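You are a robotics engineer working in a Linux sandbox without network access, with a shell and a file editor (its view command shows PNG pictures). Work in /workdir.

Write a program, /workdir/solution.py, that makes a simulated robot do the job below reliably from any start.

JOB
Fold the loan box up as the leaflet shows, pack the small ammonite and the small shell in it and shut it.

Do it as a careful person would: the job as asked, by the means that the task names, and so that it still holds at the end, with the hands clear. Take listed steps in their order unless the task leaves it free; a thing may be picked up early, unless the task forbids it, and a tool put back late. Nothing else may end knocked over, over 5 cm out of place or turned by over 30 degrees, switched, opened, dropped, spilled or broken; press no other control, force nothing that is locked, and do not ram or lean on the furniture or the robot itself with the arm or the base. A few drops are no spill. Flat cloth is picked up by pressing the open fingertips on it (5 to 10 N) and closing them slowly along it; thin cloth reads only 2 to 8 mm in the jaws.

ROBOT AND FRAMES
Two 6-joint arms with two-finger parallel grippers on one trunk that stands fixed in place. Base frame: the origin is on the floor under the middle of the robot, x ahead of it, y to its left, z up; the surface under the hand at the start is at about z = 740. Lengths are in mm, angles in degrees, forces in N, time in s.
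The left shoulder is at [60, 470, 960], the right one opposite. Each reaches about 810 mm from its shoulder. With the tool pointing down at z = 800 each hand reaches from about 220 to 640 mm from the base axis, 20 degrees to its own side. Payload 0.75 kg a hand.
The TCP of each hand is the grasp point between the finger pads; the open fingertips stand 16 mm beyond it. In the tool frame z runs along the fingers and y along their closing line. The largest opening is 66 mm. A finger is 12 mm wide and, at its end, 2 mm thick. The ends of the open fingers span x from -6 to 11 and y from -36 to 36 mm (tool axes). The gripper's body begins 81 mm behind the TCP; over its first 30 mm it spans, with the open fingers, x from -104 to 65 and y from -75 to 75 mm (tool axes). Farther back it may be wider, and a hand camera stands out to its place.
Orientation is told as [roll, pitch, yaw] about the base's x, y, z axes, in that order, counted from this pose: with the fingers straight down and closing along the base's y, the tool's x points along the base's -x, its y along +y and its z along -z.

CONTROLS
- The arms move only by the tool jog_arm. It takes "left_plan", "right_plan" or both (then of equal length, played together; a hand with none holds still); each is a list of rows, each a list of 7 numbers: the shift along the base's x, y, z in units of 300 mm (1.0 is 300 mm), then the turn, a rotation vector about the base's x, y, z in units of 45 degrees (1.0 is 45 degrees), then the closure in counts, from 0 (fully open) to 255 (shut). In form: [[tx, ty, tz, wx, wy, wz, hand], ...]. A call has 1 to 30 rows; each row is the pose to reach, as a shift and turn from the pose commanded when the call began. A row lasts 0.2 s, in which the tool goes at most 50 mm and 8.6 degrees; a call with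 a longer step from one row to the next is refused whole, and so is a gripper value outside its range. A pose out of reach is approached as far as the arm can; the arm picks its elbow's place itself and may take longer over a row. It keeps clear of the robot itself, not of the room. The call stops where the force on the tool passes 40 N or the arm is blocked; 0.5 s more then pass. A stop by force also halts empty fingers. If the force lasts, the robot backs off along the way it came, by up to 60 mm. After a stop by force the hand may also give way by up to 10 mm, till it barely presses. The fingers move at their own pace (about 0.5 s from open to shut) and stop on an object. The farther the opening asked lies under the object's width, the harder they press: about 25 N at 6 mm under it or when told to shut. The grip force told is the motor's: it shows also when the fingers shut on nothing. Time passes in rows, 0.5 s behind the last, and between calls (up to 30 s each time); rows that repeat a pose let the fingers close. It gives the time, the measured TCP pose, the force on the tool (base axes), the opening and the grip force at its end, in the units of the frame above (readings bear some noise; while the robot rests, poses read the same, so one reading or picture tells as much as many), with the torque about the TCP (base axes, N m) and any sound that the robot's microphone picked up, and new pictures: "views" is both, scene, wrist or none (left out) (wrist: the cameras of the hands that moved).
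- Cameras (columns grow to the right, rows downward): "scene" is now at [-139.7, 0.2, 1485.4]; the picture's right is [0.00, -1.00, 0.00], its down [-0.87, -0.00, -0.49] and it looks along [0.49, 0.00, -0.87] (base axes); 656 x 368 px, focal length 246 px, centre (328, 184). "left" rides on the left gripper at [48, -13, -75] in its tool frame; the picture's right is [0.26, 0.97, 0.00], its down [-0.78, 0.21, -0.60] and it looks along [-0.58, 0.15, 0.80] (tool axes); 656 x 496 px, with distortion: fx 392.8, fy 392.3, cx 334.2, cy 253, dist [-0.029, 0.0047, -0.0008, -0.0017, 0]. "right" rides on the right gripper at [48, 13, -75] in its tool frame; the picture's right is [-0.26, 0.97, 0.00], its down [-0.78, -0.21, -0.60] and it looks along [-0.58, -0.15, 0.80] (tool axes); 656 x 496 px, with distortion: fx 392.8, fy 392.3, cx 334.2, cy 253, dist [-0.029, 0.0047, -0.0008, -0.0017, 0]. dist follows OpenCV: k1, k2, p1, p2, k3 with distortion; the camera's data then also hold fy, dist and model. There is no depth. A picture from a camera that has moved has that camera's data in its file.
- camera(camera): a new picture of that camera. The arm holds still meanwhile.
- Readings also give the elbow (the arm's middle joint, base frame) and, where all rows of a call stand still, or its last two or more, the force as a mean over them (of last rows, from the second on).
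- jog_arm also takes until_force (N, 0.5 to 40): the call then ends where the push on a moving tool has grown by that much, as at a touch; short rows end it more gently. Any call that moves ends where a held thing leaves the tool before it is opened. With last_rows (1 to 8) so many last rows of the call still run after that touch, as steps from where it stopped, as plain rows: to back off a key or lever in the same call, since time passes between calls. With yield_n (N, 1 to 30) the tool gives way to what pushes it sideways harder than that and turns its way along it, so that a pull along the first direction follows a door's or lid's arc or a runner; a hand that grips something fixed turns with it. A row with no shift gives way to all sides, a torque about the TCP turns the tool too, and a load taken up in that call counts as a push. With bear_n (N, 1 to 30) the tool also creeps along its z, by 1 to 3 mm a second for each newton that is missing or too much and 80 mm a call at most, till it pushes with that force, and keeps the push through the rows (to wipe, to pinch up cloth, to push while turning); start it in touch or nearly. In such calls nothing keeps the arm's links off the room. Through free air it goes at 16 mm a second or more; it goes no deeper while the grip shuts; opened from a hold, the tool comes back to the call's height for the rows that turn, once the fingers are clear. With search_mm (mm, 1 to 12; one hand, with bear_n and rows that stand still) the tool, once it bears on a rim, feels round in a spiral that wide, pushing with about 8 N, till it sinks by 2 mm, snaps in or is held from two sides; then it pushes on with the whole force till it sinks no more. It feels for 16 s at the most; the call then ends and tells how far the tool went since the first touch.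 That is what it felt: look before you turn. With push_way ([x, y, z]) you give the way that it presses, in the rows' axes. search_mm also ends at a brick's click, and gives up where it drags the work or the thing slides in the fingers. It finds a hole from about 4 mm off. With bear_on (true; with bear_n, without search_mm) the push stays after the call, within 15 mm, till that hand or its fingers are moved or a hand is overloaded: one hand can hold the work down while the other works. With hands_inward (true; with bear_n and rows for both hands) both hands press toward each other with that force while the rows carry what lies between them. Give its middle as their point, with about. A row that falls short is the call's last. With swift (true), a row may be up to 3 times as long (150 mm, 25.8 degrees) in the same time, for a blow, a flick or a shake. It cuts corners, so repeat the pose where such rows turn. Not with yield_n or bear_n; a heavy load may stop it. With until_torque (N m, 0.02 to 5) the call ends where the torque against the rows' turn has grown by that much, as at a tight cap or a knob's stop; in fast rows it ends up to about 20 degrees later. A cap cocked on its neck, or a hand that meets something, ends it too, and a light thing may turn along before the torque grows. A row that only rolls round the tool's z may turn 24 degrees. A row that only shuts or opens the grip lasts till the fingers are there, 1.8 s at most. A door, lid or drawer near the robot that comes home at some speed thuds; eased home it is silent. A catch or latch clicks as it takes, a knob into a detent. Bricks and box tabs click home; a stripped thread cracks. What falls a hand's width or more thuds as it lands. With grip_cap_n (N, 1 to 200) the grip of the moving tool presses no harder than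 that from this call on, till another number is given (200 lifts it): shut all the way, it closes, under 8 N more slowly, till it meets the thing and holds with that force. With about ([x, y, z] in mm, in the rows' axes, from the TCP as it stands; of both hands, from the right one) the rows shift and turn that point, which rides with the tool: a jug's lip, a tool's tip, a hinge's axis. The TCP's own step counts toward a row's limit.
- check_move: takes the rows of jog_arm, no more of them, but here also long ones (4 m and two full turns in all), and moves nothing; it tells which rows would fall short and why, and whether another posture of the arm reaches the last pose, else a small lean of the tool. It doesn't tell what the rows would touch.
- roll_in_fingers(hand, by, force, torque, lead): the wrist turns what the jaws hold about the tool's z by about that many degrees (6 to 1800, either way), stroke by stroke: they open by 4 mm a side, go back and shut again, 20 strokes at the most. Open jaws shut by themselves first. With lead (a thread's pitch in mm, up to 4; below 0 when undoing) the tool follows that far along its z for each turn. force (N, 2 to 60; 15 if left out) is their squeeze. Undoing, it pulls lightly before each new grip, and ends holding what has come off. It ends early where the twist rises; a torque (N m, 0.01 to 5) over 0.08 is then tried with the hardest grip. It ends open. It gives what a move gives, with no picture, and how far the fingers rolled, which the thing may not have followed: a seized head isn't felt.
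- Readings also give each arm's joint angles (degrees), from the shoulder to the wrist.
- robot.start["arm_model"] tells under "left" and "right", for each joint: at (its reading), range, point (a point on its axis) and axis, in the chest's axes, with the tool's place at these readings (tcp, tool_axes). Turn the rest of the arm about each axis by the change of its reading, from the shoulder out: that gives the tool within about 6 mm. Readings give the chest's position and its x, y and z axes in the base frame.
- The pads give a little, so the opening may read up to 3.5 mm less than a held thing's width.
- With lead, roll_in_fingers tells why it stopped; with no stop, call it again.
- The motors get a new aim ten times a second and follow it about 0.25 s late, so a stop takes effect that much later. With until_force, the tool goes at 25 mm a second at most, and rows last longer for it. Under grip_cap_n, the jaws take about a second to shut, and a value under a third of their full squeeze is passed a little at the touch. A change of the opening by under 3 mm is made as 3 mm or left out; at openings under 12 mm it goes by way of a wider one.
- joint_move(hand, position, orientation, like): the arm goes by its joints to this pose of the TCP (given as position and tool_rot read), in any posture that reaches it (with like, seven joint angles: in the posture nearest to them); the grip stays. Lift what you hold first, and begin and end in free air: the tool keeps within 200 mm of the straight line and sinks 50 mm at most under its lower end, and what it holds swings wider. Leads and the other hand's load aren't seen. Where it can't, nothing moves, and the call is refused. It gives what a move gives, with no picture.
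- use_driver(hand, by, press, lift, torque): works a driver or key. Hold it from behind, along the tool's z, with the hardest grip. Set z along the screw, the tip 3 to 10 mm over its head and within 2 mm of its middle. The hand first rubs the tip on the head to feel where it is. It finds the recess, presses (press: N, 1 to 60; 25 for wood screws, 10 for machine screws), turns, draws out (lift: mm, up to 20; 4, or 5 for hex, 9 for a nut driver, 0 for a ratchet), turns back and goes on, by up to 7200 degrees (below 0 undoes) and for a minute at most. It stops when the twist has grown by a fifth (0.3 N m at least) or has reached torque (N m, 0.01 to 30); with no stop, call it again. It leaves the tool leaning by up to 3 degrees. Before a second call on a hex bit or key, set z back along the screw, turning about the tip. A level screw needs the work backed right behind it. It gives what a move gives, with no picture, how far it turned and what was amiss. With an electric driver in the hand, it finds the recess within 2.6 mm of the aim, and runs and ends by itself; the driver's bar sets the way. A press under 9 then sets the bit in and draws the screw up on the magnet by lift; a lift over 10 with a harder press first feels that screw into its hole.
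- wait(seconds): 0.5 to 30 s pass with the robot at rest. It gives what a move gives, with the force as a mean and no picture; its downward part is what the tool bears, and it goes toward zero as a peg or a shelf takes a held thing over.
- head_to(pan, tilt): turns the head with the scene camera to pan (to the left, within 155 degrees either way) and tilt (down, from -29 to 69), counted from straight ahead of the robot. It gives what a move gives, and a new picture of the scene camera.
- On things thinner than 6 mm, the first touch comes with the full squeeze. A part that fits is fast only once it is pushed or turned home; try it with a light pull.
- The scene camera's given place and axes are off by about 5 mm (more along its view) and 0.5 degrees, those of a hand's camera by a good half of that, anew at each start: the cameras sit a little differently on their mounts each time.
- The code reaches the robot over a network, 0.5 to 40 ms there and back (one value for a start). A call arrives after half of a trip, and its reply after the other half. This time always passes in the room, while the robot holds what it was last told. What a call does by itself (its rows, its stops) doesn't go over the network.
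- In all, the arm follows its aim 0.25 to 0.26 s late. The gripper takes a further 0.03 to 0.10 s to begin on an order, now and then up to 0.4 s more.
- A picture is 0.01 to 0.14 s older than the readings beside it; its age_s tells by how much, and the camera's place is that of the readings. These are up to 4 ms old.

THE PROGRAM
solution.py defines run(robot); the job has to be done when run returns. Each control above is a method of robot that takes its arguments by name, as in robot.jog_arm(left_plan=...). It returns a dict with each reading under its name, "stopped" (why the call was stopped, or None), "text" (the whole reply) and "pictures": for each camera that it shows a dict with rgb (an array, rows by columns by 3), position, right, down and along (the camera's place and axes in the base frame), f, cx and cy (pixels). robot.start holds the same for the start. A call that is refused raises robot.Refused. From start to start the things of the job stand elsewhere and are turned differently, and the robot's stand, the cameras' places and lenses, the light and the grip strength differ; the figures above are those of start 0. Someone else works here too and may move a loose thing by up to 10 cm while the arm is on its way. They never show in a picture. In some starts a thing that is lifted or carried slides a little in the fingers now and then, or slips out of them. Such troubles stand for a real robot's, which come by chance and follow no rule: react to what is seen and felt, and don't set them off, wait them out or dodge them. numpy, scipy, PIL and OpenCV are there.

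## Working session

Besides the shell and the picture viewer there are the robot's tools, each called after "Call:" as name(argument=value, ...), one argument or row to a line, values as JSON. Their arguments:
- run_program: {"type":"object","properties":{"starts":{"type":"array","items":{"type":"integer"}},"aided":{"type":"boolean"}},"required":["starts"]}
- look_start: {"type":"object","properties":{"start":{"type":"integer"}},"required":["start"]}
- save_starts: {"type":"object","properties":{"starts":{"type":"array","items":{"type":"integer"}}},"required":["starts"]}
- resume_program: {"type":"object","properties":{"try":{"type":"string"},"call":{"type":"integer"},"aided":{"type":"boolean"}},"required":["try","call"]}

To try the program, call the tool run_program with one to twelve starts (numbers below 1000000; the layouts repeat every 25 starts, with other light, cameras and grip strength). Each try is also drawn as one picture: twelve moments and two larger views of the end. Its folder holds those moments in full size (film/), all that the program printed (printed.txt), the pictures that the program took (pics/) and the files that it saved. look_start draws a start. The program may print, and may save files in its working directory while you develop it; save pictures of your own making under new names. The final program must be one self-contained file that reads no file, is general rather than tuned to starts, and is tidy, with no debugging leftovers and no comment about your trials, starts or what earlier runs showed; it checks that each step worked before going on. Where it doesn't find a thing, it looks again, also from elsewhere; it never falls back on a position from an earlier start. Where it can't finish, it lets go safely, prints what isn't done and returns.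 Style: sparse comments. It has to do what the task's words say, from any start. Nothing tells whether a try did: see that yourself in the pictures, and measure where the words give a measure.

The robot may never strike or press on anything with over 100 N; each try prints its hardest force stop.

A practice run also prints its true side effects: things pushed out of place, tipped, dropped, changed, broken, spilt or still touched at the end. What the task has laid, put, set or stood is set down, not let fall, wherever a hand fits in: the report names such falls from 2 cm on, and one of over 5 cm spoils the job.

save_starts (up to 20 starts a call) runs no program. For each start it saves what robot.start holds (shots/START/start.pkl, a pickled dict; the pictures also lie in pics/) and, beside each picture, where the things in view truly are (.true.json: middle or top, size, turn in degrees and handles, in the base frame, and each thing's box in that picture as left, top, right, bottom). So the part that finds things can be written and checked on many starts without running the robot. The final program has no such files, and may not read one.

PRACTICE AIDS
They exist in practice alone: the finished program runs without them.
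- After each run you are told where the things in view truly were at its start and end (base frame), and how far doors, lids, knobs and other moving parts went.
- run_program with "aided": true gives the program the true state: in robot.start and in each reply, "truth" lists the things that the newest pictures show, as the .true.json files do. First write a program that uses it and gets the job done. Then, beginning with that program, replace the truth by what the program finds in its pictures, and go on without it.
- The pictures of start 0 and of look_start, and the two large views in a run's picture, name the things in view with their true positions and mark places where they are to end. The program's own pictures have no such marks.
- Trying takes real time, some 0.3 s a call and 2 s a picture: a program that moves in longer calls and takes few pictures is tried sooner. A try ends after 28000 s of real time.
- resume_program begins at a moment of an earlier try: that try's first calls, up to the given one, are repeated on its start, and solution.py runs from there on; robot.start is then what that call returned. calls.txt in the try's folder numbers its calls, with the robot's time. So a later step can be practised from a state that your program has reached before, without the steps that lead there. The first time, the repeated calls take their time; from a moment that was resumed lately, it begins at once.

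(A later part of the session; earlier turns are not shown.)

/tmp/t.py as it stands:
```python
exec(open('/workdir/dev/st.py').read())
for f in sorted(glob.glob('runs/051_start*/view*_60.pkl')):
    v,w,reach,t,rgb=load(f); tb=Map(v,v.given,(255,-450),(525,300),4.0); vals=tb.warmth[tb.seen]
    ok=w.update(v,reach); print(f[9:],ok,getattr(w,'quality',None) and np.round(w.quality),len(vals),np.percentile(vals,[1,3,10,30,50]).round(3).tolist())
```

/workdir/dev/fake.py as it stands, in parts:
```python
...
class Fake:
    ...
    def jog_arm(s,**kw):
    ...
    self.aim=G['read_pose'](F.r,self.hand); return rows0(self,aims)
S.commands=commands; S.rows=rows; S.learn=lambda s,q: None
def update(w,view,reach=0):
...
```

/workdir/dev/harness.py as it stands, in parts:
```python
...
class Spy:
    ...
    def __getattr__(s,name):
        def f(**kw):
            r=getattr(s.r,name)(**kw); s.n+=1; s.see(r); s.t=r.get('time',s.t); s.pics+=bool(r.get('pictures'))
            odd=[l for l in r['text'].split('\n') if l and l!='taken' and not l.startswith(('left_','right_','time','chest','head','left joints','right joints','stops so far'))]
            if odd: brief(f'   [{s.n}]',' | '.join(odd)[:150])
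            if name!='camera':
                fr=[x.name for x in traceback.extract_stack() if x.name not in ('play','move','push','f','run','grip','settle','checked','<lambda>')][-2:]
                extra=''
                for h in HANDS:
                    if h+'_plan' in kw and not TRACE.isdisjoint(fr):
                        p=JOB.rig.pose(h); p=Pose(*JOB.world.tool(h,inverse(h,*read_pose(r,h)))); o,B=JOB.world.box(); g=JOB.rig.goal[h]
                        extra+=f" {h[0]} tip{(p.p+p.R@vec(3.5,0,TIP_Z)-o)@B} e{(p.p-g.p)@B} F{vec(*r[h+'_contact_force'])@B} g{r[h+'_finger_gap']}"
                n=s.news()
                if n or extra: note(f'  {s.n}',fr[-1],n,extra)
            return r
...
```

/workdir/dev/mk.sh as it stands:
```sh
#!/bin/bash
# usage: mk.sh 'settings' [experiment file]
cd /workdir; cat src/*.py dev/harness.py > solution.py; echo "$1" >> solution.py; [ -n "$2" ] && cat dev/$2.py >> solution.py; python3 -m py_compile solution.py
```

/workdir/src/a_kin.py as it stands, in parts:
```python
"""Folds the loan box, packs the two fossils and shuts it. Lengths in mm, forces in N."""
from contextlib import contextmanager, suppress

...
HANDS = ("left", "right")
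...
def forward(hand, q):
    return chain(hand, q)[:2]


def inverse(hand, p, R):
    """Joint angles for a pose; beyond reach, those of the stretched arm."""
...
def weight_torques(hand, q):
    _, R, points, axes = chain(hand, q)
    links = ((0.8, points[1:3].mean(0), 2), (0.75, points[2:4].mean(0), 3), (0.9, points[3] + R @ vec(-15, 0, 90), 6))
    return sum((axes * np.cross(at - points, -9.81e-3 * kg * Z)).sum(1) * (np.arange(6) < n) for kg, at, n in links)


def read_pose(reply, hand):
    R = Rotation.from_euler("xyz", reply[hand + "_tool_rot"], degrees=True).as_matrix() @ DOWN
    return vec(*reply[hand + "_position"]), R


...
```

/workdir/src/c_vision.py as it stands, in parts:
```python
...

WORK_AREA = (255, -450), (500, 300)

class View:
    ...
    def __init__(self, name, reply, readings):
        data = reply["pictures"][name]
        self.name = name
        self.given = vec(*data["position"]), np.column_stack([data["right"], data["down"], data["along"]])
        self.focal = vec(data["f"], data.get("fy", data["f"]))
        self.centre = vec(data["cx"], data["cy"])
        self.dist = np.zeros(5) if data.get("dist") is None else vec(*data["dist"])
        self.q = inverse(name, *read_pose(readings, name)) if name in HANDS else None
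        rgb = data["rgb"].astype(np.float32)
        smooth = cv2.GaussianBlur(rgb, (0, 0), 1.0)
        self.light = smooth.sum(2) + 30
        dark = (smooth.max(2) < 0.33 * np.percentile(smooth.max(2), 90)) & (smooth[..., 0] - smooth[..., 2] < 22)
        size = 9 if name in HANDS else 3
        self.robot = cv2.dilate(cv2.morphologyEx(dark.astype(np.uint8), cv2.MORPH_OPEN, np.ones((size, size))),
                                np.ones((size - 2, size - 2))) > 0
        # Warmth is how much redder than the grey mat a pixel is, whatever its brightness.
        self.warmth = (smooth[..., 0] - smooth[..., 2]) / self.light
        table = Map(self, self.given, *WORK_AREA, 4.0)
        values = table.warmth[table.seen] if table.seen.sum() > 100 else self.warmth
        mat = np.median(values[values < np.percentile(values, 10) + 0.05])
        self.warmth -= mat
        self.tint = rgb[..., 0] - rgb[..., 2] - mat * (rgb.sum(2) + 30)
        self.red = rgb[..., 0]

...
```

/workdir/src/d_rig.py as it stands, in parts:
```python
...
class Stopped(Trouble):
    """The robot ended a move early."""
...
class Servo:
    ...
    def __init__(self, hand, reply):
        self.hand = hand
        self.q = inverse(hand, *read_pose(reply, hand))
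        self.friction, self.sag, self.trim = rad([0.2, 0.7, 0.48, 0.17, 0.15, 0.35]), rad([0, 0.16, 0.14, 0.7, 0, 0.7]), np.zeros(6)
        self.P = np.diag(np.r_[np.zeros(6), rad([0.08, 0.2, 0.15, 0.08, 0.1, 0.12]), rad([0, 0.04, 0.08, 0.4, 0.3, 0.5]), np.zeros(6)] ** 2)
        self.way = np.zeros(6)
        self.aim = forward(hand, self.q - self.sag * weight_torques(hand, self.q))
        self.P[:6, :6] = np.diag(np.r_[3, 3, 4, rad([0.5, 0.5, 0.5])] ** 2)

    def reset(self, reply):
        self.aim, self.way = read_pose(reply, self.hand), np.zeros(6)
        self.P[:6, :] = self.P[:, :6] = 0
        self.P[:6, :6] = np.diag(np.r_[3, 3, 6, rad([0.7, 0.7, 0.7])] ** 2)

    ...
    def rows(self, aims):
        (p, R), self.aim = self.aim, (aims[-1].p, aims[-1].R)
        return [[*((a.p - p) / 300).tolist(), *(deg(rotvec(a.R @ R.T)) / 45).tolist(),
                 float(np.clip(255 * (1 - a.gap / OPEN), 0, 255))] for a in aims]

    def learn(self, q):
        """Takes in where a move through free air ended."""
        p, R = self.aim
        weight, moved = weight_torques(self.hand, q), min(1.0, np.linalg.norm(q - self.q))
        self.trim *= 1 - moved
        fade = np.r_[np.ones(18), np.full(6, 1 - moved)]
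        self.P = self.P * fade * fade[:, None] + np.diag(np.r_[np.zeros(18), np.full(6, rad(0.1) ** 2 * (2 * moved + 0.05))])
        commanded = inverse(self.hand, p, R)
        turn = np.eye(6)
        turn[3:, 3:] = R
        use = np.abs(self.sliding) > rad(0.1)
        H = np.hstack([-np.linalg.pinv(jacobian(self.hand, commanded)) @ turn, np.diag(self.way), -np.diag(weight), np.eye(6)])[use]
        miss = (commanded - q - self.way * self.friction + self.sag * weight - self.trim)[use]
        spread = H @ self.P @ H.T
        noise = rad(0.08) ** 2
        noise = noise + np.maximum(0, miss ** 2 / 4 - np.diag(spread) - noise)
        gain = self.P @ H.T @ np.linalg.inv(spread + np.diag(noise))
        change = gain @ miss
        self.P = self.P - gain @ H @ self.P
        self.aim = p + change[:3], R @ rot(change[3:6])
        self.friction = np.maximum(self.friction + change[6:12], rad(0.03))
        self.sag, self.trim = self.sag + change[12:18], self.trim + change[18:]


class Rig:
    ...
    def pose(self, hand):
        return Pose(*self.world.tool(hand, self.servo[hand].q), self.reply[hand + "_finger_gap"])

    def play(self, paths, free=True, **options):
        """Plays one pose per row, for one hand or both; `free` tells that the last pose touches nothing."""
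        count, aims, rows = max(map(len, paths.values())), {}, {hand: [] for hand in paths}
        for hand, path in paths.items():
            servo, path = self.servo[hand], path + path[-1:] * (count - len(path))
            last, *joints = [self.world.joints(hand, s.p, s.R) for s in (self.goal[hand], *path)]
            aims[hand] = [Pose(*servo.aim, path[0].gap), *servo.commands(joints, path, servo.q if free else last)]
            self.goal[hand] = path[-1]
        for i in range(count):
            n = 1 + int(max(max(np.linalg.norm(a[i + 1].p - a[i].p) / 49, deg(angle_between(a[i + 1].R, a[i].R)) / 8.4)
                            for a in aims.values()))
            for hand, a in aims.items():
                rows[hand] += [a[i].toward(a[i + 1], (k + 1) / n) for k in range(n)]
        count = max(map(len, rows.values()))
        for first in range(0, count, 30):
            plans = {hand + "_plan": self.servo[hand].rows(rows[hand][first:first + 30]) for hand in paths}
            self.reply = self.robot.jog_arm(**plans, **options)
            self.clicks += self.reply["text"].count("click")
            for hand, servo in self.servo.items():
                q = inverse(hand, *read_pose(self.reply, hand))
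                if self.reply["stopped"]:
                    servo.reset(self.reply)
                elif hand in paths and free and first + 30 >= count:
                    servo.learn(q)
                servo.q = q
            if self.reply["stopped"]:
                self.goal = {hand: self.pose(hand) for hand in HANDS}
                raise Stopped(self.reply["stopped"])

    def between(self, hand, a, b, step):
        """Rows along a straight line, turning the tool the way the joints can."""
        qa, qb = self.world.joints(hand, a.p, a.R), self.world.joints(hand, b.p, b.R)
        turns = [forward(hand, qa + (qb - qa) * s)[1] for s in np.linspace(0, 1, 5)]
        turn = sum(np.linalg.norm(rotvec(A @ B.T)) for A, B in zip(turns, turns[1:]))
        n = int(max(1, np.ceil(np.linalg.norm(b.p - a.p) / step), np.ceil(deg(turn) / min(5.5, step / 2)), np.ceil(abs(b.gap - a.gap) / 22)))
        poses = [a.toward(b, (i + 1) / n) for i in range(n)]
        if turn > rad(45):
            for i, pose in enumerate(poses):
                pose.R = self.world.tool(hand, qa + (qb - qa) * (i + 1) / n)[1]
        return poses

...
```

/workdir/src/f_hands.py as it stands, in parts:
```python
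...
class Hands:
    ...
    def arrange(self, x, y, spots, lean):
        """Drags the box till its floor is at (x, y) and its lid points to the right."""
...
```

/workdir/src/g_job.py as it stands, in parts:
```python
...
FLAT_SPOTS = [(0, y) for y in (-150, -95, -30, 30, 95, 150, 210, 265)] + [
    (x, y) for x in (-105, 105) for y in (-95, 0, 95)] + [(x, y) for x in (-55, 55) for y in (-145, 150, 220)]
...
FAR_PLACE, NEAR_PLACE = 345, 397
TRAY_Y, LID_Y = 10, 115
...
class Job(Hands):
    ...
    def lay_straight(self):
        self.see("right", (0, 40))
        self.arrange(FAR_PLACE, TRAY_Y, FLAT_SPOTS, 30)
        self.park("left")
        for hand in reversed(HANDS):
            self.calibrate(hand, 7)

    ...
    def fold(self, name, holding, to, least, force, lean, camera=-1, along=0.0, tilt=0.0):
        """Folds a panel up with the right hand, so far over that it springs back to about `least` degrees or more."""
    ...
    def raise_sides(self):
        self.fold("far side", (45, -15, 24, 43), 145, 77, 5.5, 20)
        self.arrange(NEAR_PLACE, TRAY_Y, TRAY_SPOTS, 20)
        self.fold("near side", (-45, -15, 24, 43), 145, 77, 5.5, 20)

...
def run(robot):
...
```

```bash
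cd /workdir && python3 - <<'E'
p='src/c_vision.py'; s=open(p).read()
s=s.replace('WORK_AREA = (255, -450), (500, 300)','WORK_AREA = (255, -450), (520, 300)').replace('np.percentile(values, 10) + 0.05','np.percentile(values, 2) + 0.055')
open(p,'w').write(s)
p='src/d_rig.py'; s=open(p).read()
a=s.index('        count = max(map(len, rows.values()))'); b=s.index('    def between(')
s=s[:a]+'''        while any(rows.values()):
            done = self.send({hand: some[:30] for hand, some in rows.items()}, options)
            rows = {hand: some[done:] for hand, some in rows.items()}
        for hand in paths if free else ():
            self.servo[hand].learn()

    def send(self, aims, options):
        """One call of the robot; tells how many of its rows were run."""
        self.reply = self.robot.jog_arm(**{hand + "_plan": self.servo[hand].rows(aims[hand]) for hand in aims}, **options)
        text, stopped = self.reply["text"], self.reply["stopped"]
        self.clicks += text.count("click")
        short = dict(re.findall(r"(left|right) hand out of reach.*?row (\\d+)", text))
        done = min(*map(int, short.values()), *map(len, aims.values()), 30)
        for hand, servo in self.servo.items():
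            servo.q = inverse(hand, *read_pose(self.reply, hand))
            if stopped:
                servo.reset(read_pose(self.reply, hand))
            elif hand in short:
                servo.reset(servo.likely_aim())
            elif hand in aims:
                servo.aim = aims[hand][done - 1].p, aims[hand][done - 1].R
        if stopped:
            self.goal = {hand: self.pose(hand) for hand in HANDS}
            raise Stopped(stopped)
        return done

'''+s[b:]
s=s.replace('''        self.way = np.zeros(6)
        self.aim = forward(hand, self.q - self.sag * weight_torques(hand, self.q))
''','''        self.way, self.sliding, self.learnt_at = np.zeros(6), np.zeros(6), self.q
        self.aim = self.likely_aim()
''')
s=s.replace('''    def reset(self, reply):
        self.aim, self.way = read_pose(reply, self.hand), np.zeros(6)
''','''    def likely_aim(self):
        return forward(self.hand, self.q + self.way * self.friction - self.sag * weight_torques(self.hand, self.q))

    def reset(self, aim):
        self.aim, self.way, self.sliding = aim, np.zeros(6), np.zeros(6)
''')
s=s.replace('''        (p, R), self.aim = self.aim, (aims[-1].p, aims[-1].R)
''','''        p, R = self.aim
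''')
s=s.replace('''    def learn(self, q):
        """Takes in where a move through free air ended."""
        p, R = self.aim
        weight, moved = weight_torques(self.hand, q), min(1.0, np.linalg.norm(q - self.q))
''','''    def learn(self):
        """Takes in where a move through free air ended."""
        (p, R), q = self.aim, self.q
        weight, moved = weight_torques(self.hand, q), min(1.0, np.linalg.norm(q - self.learnt_at))
        self.learnt_at = q
''')
open(p,'w').write(s)
p='src/a_kin.py'; s=open(p).read()
s=s.replace('from contextlib','import re\nfrom contextlib'); open(p,'w').write(s)
p='src/g_job.py'; s=open(p).read()
s=s.replace('self.fold("far side", (45, -15, 24, 43), 145, 77, 5.5, 20)','self.fold("far side", (45, -15, 24, 43), 145, 77, 5.5, 24)')
s=s.replace('self.arrange(FAR_PLACE, TRAY_Y, FLAT_SPOTS, 30)','self.arrange(FAR_PLACE, TRAY_Y - 15, FLAT_SPOTS, 30)')
open(p,'w').write(s)
p='dev/harness.py'; s=open(p).read()
s=s.replace("('play','move','push',","('play','send','move','push',"); open(p,'w').write(s)
p='dev/fake.py'; s=open(p).read()
s=s.replace("S.learn=lambda s,q: None","S.learn=lambda s: None"); open(p,'w').write(s)
E
python3 /tmp/t.py | cut -c1-70; grep -h "out of reach" runs/*/printed.txt runs/*/log.txt | cut -c1-250 | head -3
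```

```text
start0/view129_60.pkl True [203. 204.   2.] 5139 [-0.004, -0.001, 0.11
start2/view110_60.pkl True [112. 113.   0.] 3200 [-0.003, -0.0, 0.111,
start2/view12_60.pkl True [149. 150.   1.] 2561 [-0.01, -0.007, 0.001,
start2/view14_60.pkl True [171. 173.   2.] 3542 [-0.004, -0.001, 0.102
start2/view30_60.pkl True [156. 153.   7.] 2075 [-0.003, -0.001, 0.116
start4/view96_60.pkl True [120. 151.   1.] 4539 [-0.007, -0.003, 0.002
start5/view106_60.pkl True [107. 109.   1.] 2793 [-0.002, -0.0, 0.121,
start5/view32_60.pkl True [235. 236.   1.] 4756 [-0.004, -0.002, 0.008
start6/view100_60.pkl True [173. 195.   1.] 6131 [-0.01, -0.004, 0.0, 
start6/view111_60.pkl False [ 96. 167.   1.] 3103 [-0.005, 0.002, 0.11
start6/view122_60.pkl False [ 86. 161.   1.] 3965 [-0.008, -0.006, -0.
start6/view13_60.pkl True [128. 144.   1.] 4474 [-0.01, -0.009, 0.001,
start6/view7_60.pkl True [213. 276.   2.] 6190 [-0.015, -0.003, 0.091,
start7/view80_60.pkl True [217. 217.  13.] 4706 [-0.003, -0.001, 0.057
start7/view84_60.pkl True [90. 89. 10.] 3929 [-0.013, -0.007, 0.001, 0
   [10] left hand out of reach, approached as far as the arm can: row 1 (row 1: joint 2 at its end (1 is at the shoulder); short by 3.0 mm and 3.0 degrees)
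   [33] left hand out of reach, approached as far as the arm can: row 19 (row 19: joint 2 at its end (1 is at the shoulder); short by 13.0 mm and 1.0 degrees)
   [42] left hand out of reach, approached as far as the arm can: row 1 (row 1: joint 2 at its end (1 is at the shoulder); short by 20.0 mm and 2.0 degrees)
```

```bash
cd /workdir && sed -n '/== s3/,/== s4/p' runs/051_start6/log.txt | cut -c1-190 | grep -v travel | head -34; echo; sed -n '/== s7/,/== s8/p' runs/051_start6/log.txt | cut -c1-170 | grep -E "see|=" | head -50
```

```text
== s3 call 123 t=270
 see130 r 30 ok 153 169 0 box[-0.2  3.2] 0.3
  132 pry   r tip[-106.    -5.1    9.2] e[ 0.5 -0.4 -1.7] F[-3.  -2.  -0.5] g65.7
  133 pry   r tip[-107.1   -4.6    8.8] e[-0.5  0.1 -2. ] F[-0.2 -0.4 -0.6] g65.7
  134 pry   r tip[-106.7   -4.7    9. ] e[-0.2 -0.  -1.8] F[-0.1  0.5 -0.5] g65.7
  135 pry   r tip[-106.7   -4.8    9. ] e[-0.2 -0.1 -1.8] F[-0.6 -1.  -1.7] g65.7
  136 pry   r tip[-105.8   -3.9    5.1] e[-1.   0.8 -0.7] F[-0.8 -0.2  6.1] g65.7
  137 pry FS=42 box=(344,-2,177)  l tip[ 47.9 -11.4   4.3] e[ 2.7  0.2 -0.5] F[ 8.5 -1.5 24.4] g19.9 r tip[-81.6   6.2  38.5] e[ -7.8  10.8 -10.1] F[-15.8  -2.7   5.3] g65.9
  138 pry FS=16  l tip[ 47.8 -11.3   4.2] e[ 2.6  0.4 -0.6] F[ 3.5 -5.4 27.8] g19.9 r tip[-86.3  -5.1  61. ] e[-1.1 -0.3  4. ] F[3.8 3.  0.9] g65.7
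  139 sweep   r tip[-104.9   -6.8   14.3] e[ 0.4 -2.   4.3] F[3.6 3.7 0.5] g65.7
  140 sweep FS=136 FFE=-2 FBE=-2  r tip[-46.7  -5.3  28.2] e[-1.3 -0.4  2.9] F[-4.5 -3.2  6.4] g14.5
  142 sweep FS=79  r tip[-67.5  -4.8  43.5] e[-0.3  0.1  2.6] F[2.9 3.3 0.2] g55.2
  143 sweep   r tip[-71.7  -2.6  82.9] e[ 0.4  2.  -2.9] F[-0.8 -1.7 -2.1] g55.2
 see145 r 30 ok 148 164 5 box[0.4 3.9] 0.0 FS=79~0(79) FFE=-1~0(-1) FBE=1~0(-1)
  152 drag box=(391,3,178) 
 see154 r 30 ok 187 187 3 box[0.3 4.2] 0.7
 see162 r 30 ok 214 214 1 box[0.7 4.3] 0.7
  164 pry   r tip[106.1  -4.9  10.7] e[-0.5 -0.2 -0.2] F[ 0.9 -0.1  1.3] g65.9
  165 pry   r tip[106.4  -3.9   5. ] e[ 1.7  0.7 -0.8] F[ 2.9  5.3 10.6] g65.9
  166 pry NS=6  l tip[-44.7 -12.7   4.9] e[-0.1 -1.3  0.1] F[-5.6 -0.5 29.7] g18.3 r tip[45.8 21.  29. ] e[-27.8  24.9 -19.6] F[ 0.1 -0.1 -0.9] g65.9
  167 pry   l tip[-46.  -12.6   4.9] e[-1.3 -1.2  0.1] F[ 1.5 -2.2 27.8] g21.0 r tip[87.  -2.9 50.8] e[ 2.   1.7 -6.2] F[-1.7 -2.3 -1.6] g65.9
  168 sweep   r tip[104.8  -2.7  10.3] e[-0.4  2.   0.2] F[-0.4 -0.4  0.3] g65.9
  169 sweep   r tip[40.1  2.4 18.6] e[-5.2  6.8 -6.6] F[ 1.5  2.5 -0.3] g14.1
  171 sweep   r tip[67.9 -2.9 35. ] e[ 0.8  1.6 -5.9] F[-1.7 -3.2 -1.6] g55.0
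  172 sweep   r tip[73.  -3.  80.4] e[ 0.9  1.6 -5.5] F[ 0.3 -0.1 -1.1] g55.0
 see174 r 30 ok 213 214 6 box[0.6 4.5] 0.2 NS=7~2(6) NFE=-0~1(0) NBE=1~1(0)
  176 pry   r tip[106.   -5.3  10.7] e[-0.5 -0.6 -0.1] F[ 0.4 -0.1  1.6] g63.8
  177 pry   r tip[105.4  -3.3   5. ] e[ 0.8  1.4 -0.8] F[ 2.8  3.4 12.1] g63.8
  178 pry NS=73  l tip[-44.6 -13.2   4.9] e[-0.7 -1.3  0.1] F[-7.9  0.8 29. ] g19.5 r tip[61.2 12.4 33.7] e[-12.5  16.3 -14.9] F[ 4.7 -0.2 -1.1] g64.7
  179 pry NS=35  l tip[-45.3 -13.1   4.9] e[-1.4 -1.2  0.1] F[ 0.7 -0.4 26.2] g21.0 r tip[87.1 -2.6 52.5] e[ 2.2  1.9 -4.5] F[-1.2 -3.1 -1.4] g63.8
  180 sweep   r tip[106.5  -4.4  10.5] e[1.4 0.3 0.4] F[ 0.1 -0.2  1.7] g63.8
  181 sweep NS=138 NFE=-6 NBE=-6  r tip[47.4 -4.5 27.6] e[2.1 0.1 2.3] F[ 4.8  5.2 10.3] g14.9
  182 sweep NS=141 NFE=-13 NBE=-13 
  183 sweep NS=82 NFE=-1 NBE=-1  r tip[66.8 -2.5 36.5] e[-0.4  2.  -4.3] F[-2.2 -2.7 -1. ] g55.6

== s7 call 318 t=700
  324 drag box=(394,97,-180) 
 see327 r 30 ok 208 206 8 box[-0.9  5.2] 0.6 top=90~3(84) inner=90~3(96) FBE=91~3(87)
  335 drag box=(395,109,-179) 
 see337 r 30 ok 214 214 1 box[-0.9  5. ] 0.6 top=90~3(84) inner=90~3(96) FBE=91~3(87)
 see346 r 30 ok 254 259 0 box[-0.1  5.8] 0.6 top=90~3(84) inner=90~3(96) FBE=91~3(87)
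  354 pry NW=6 box=(396,107,-178)  l tip[-31.  176.1   3.9] e[ 0.2 -1.9  0. ] F[-1.6 -7.6 28.1] g19.7 r tip[ 49.9 201.7  31.4] e[-15.3  15.8  -9.7] F[ 0.7  0.8 -1.2] g65.
  357 sweep NW=8  r tip[ 43.2 188.1  10.9] e[ 1.3  2.4 -3.5] F[1.7 1.4 0.5] g14.1
 see363 r 30 ok 260 263 6 box[-1.3  5.8] -0.1 top=90~3(84) inner=90~3(96) NW=10~1(8) FBE=91~3(87)
  367 pry NW=68  l tip[-29.5 175.6   3.8] e[-0.1 -1.5 -0.2] F[-5.  -6.  33.3] g19.9 r tip[ 59.2 195.6  31.8] e[-6.1  9.7 -9.3] F[ 3.4 -1.4 -0.1] g64.9
  368 pry NW=34  l tip[-29.6 175.7   3.7] e[-0.2 -1.4 -0.3] F[ 4.4 -8.3 35.4] g19.9 r tip[ 77.9 187.8  47.4] e[ 2.   2.2 -2.6] F[-1.1 -2.1 -0.3] g64.0
  370 sweep NW=159  r tip[ 42.5 184.4  13.9] e[ 0.7 -1.2 -0.4] F[2.7 2.8 3.1] g14.3
  372 sweep NW=93  r tip[ 60.5 186.6  33.1] e[ 0.3  0.9 -2.2] F[-2.3 -3.  -0.7] g48.5
 see376 r 30 ok 254 257 0 box[-0.8  5.4] -0.0 top=90~3(84) inner=90~3(96) NW=109~14(93) FBE=91~3(87)
 see378 r 30 ok 247 247 1 box[-1.   5.2] -0.0 top=90~3(84) inner=90~3(96) NW=94~0(93) FBE=91~3(87)
  379 let_go box=(397,105,-178) 
 see387 r 30 ok 284 301 0 box[-0.4  5.8] 0.0 top=90~3(84) inner=90~3(96) FBE=91~3(87)
  394 pry flap=41  l tip[  0.  149.5   3.8] e[-0.9 -1.4 -0.1] F[  6.8 -15.8  29.5] g19.9 r tip[  0.  244.8  30.3] e[ -0.3  10.4 -10.3] F[ 1.5 14.8  6.8] g65.9
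  395 pry flap=18  l tip[  0.  149.7   3.7] e[-0.9 -1.2 -0.2] F[ 5.5 -8.7 32.9] g19.9 r tip[  2.  243.   47.2] e[ 1.9 -1.9 -2.1] F[-2.5 -3.  -1.6] g63.4
  397 sweep flap=91  r tip[ -2.6 229.4  31.9] e[-2.5  2.7 -2.9] F[-3.6  0.8 -1.6] g37.4
  399 sweep flap=52  r tip[  0.4 237.1  19.8] e[ 0.4 -1.5 -0.8] F[-0.2 -0.2  0.8] g65.9
 see402 r 30 ok 247 268 0 box[-0.  6.] 0.0 top=90~3(84) inner=90~3(96) flap=50~1(52) FBE=91~3(87)
  408 drag box=(354,107,-179) 
 see410 r 30 ok 163 163 3 box[-1.3  5.8] 0.1 top=90~3(84) inner=90~3(96) FBE=91~3(87)
  417 drag box=(347,108,-180) 
 see419 r 30 ok 190 188 1 box[-0.9  5.5] 0.5 top=90~3(84) inner=90~3(96) FBE=91~3(87)
 see424 r 30 ok 188 234 0 box[-1.  5.] 0.7 top=90~3(84) inner=90~3(96) FBE=91~3(87)
  432 pry FW=43 box=(352,104,178)  l tip[ 36.1 178.6   3.6] e[ 3.4  1.  -0.3] F[ 8.9 -5.  25.3] g21.4 r tip[-70.8 196.   34.3] e[-5.3 10.  -7.3] F[-15.6  -3.6   6. ] g65.
  433 pry FW=18  l tip[ 35.9 178.6   3.4] e[ 3.2  1.  -0.5] F[ 3.4 -8.  31.4] g21.4 r tip[-75.6 185.1  49.5] e[ 0.4 -0.8 -1. ] F[2.6 1.6 0.6] g65.9
  435 sweep FW=159  r tip[-42.5 187.3  13.7] e[-0.5  1.4 -1.2] F[-1.8 -1.4  4.4] g14.7
  436 sweep FW=162 
  437 sweep FW=95  r tip[-58.6 185.4  34.2] e[ 1.6 -0.4 -1.6] F[ 2.1  1.3 -0.3] g48.5
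 see441 r 30 ok 209 224 3 box[-1.6  5.5] 0.2 top=90~3(84) inner=90~3(96) FBE=91~3(87) FW=94~0(95)
== s8 call 441 t=985
```

```bash
cd /workdir && dev/mk.sh 'TRACE={"pry","sweep","insist","pick","set_down","stow","tuck_flap","swing_lid","seat_tabs","turn_ear","bend_rim","nudge"}; KEEP=False; TAIL=1'; python3 dev/fake.py 12 1 0 5 2 4 2>&1 | cut -c1-200
```

```text
12 == s10 call 398 t=952
1 == s10 call 384 t=924
0 == s10 call 394 t=979
5 == s10 call 404 t=973
2 == s10 call 401 t=957
4 == s10 call 405 t=968
```

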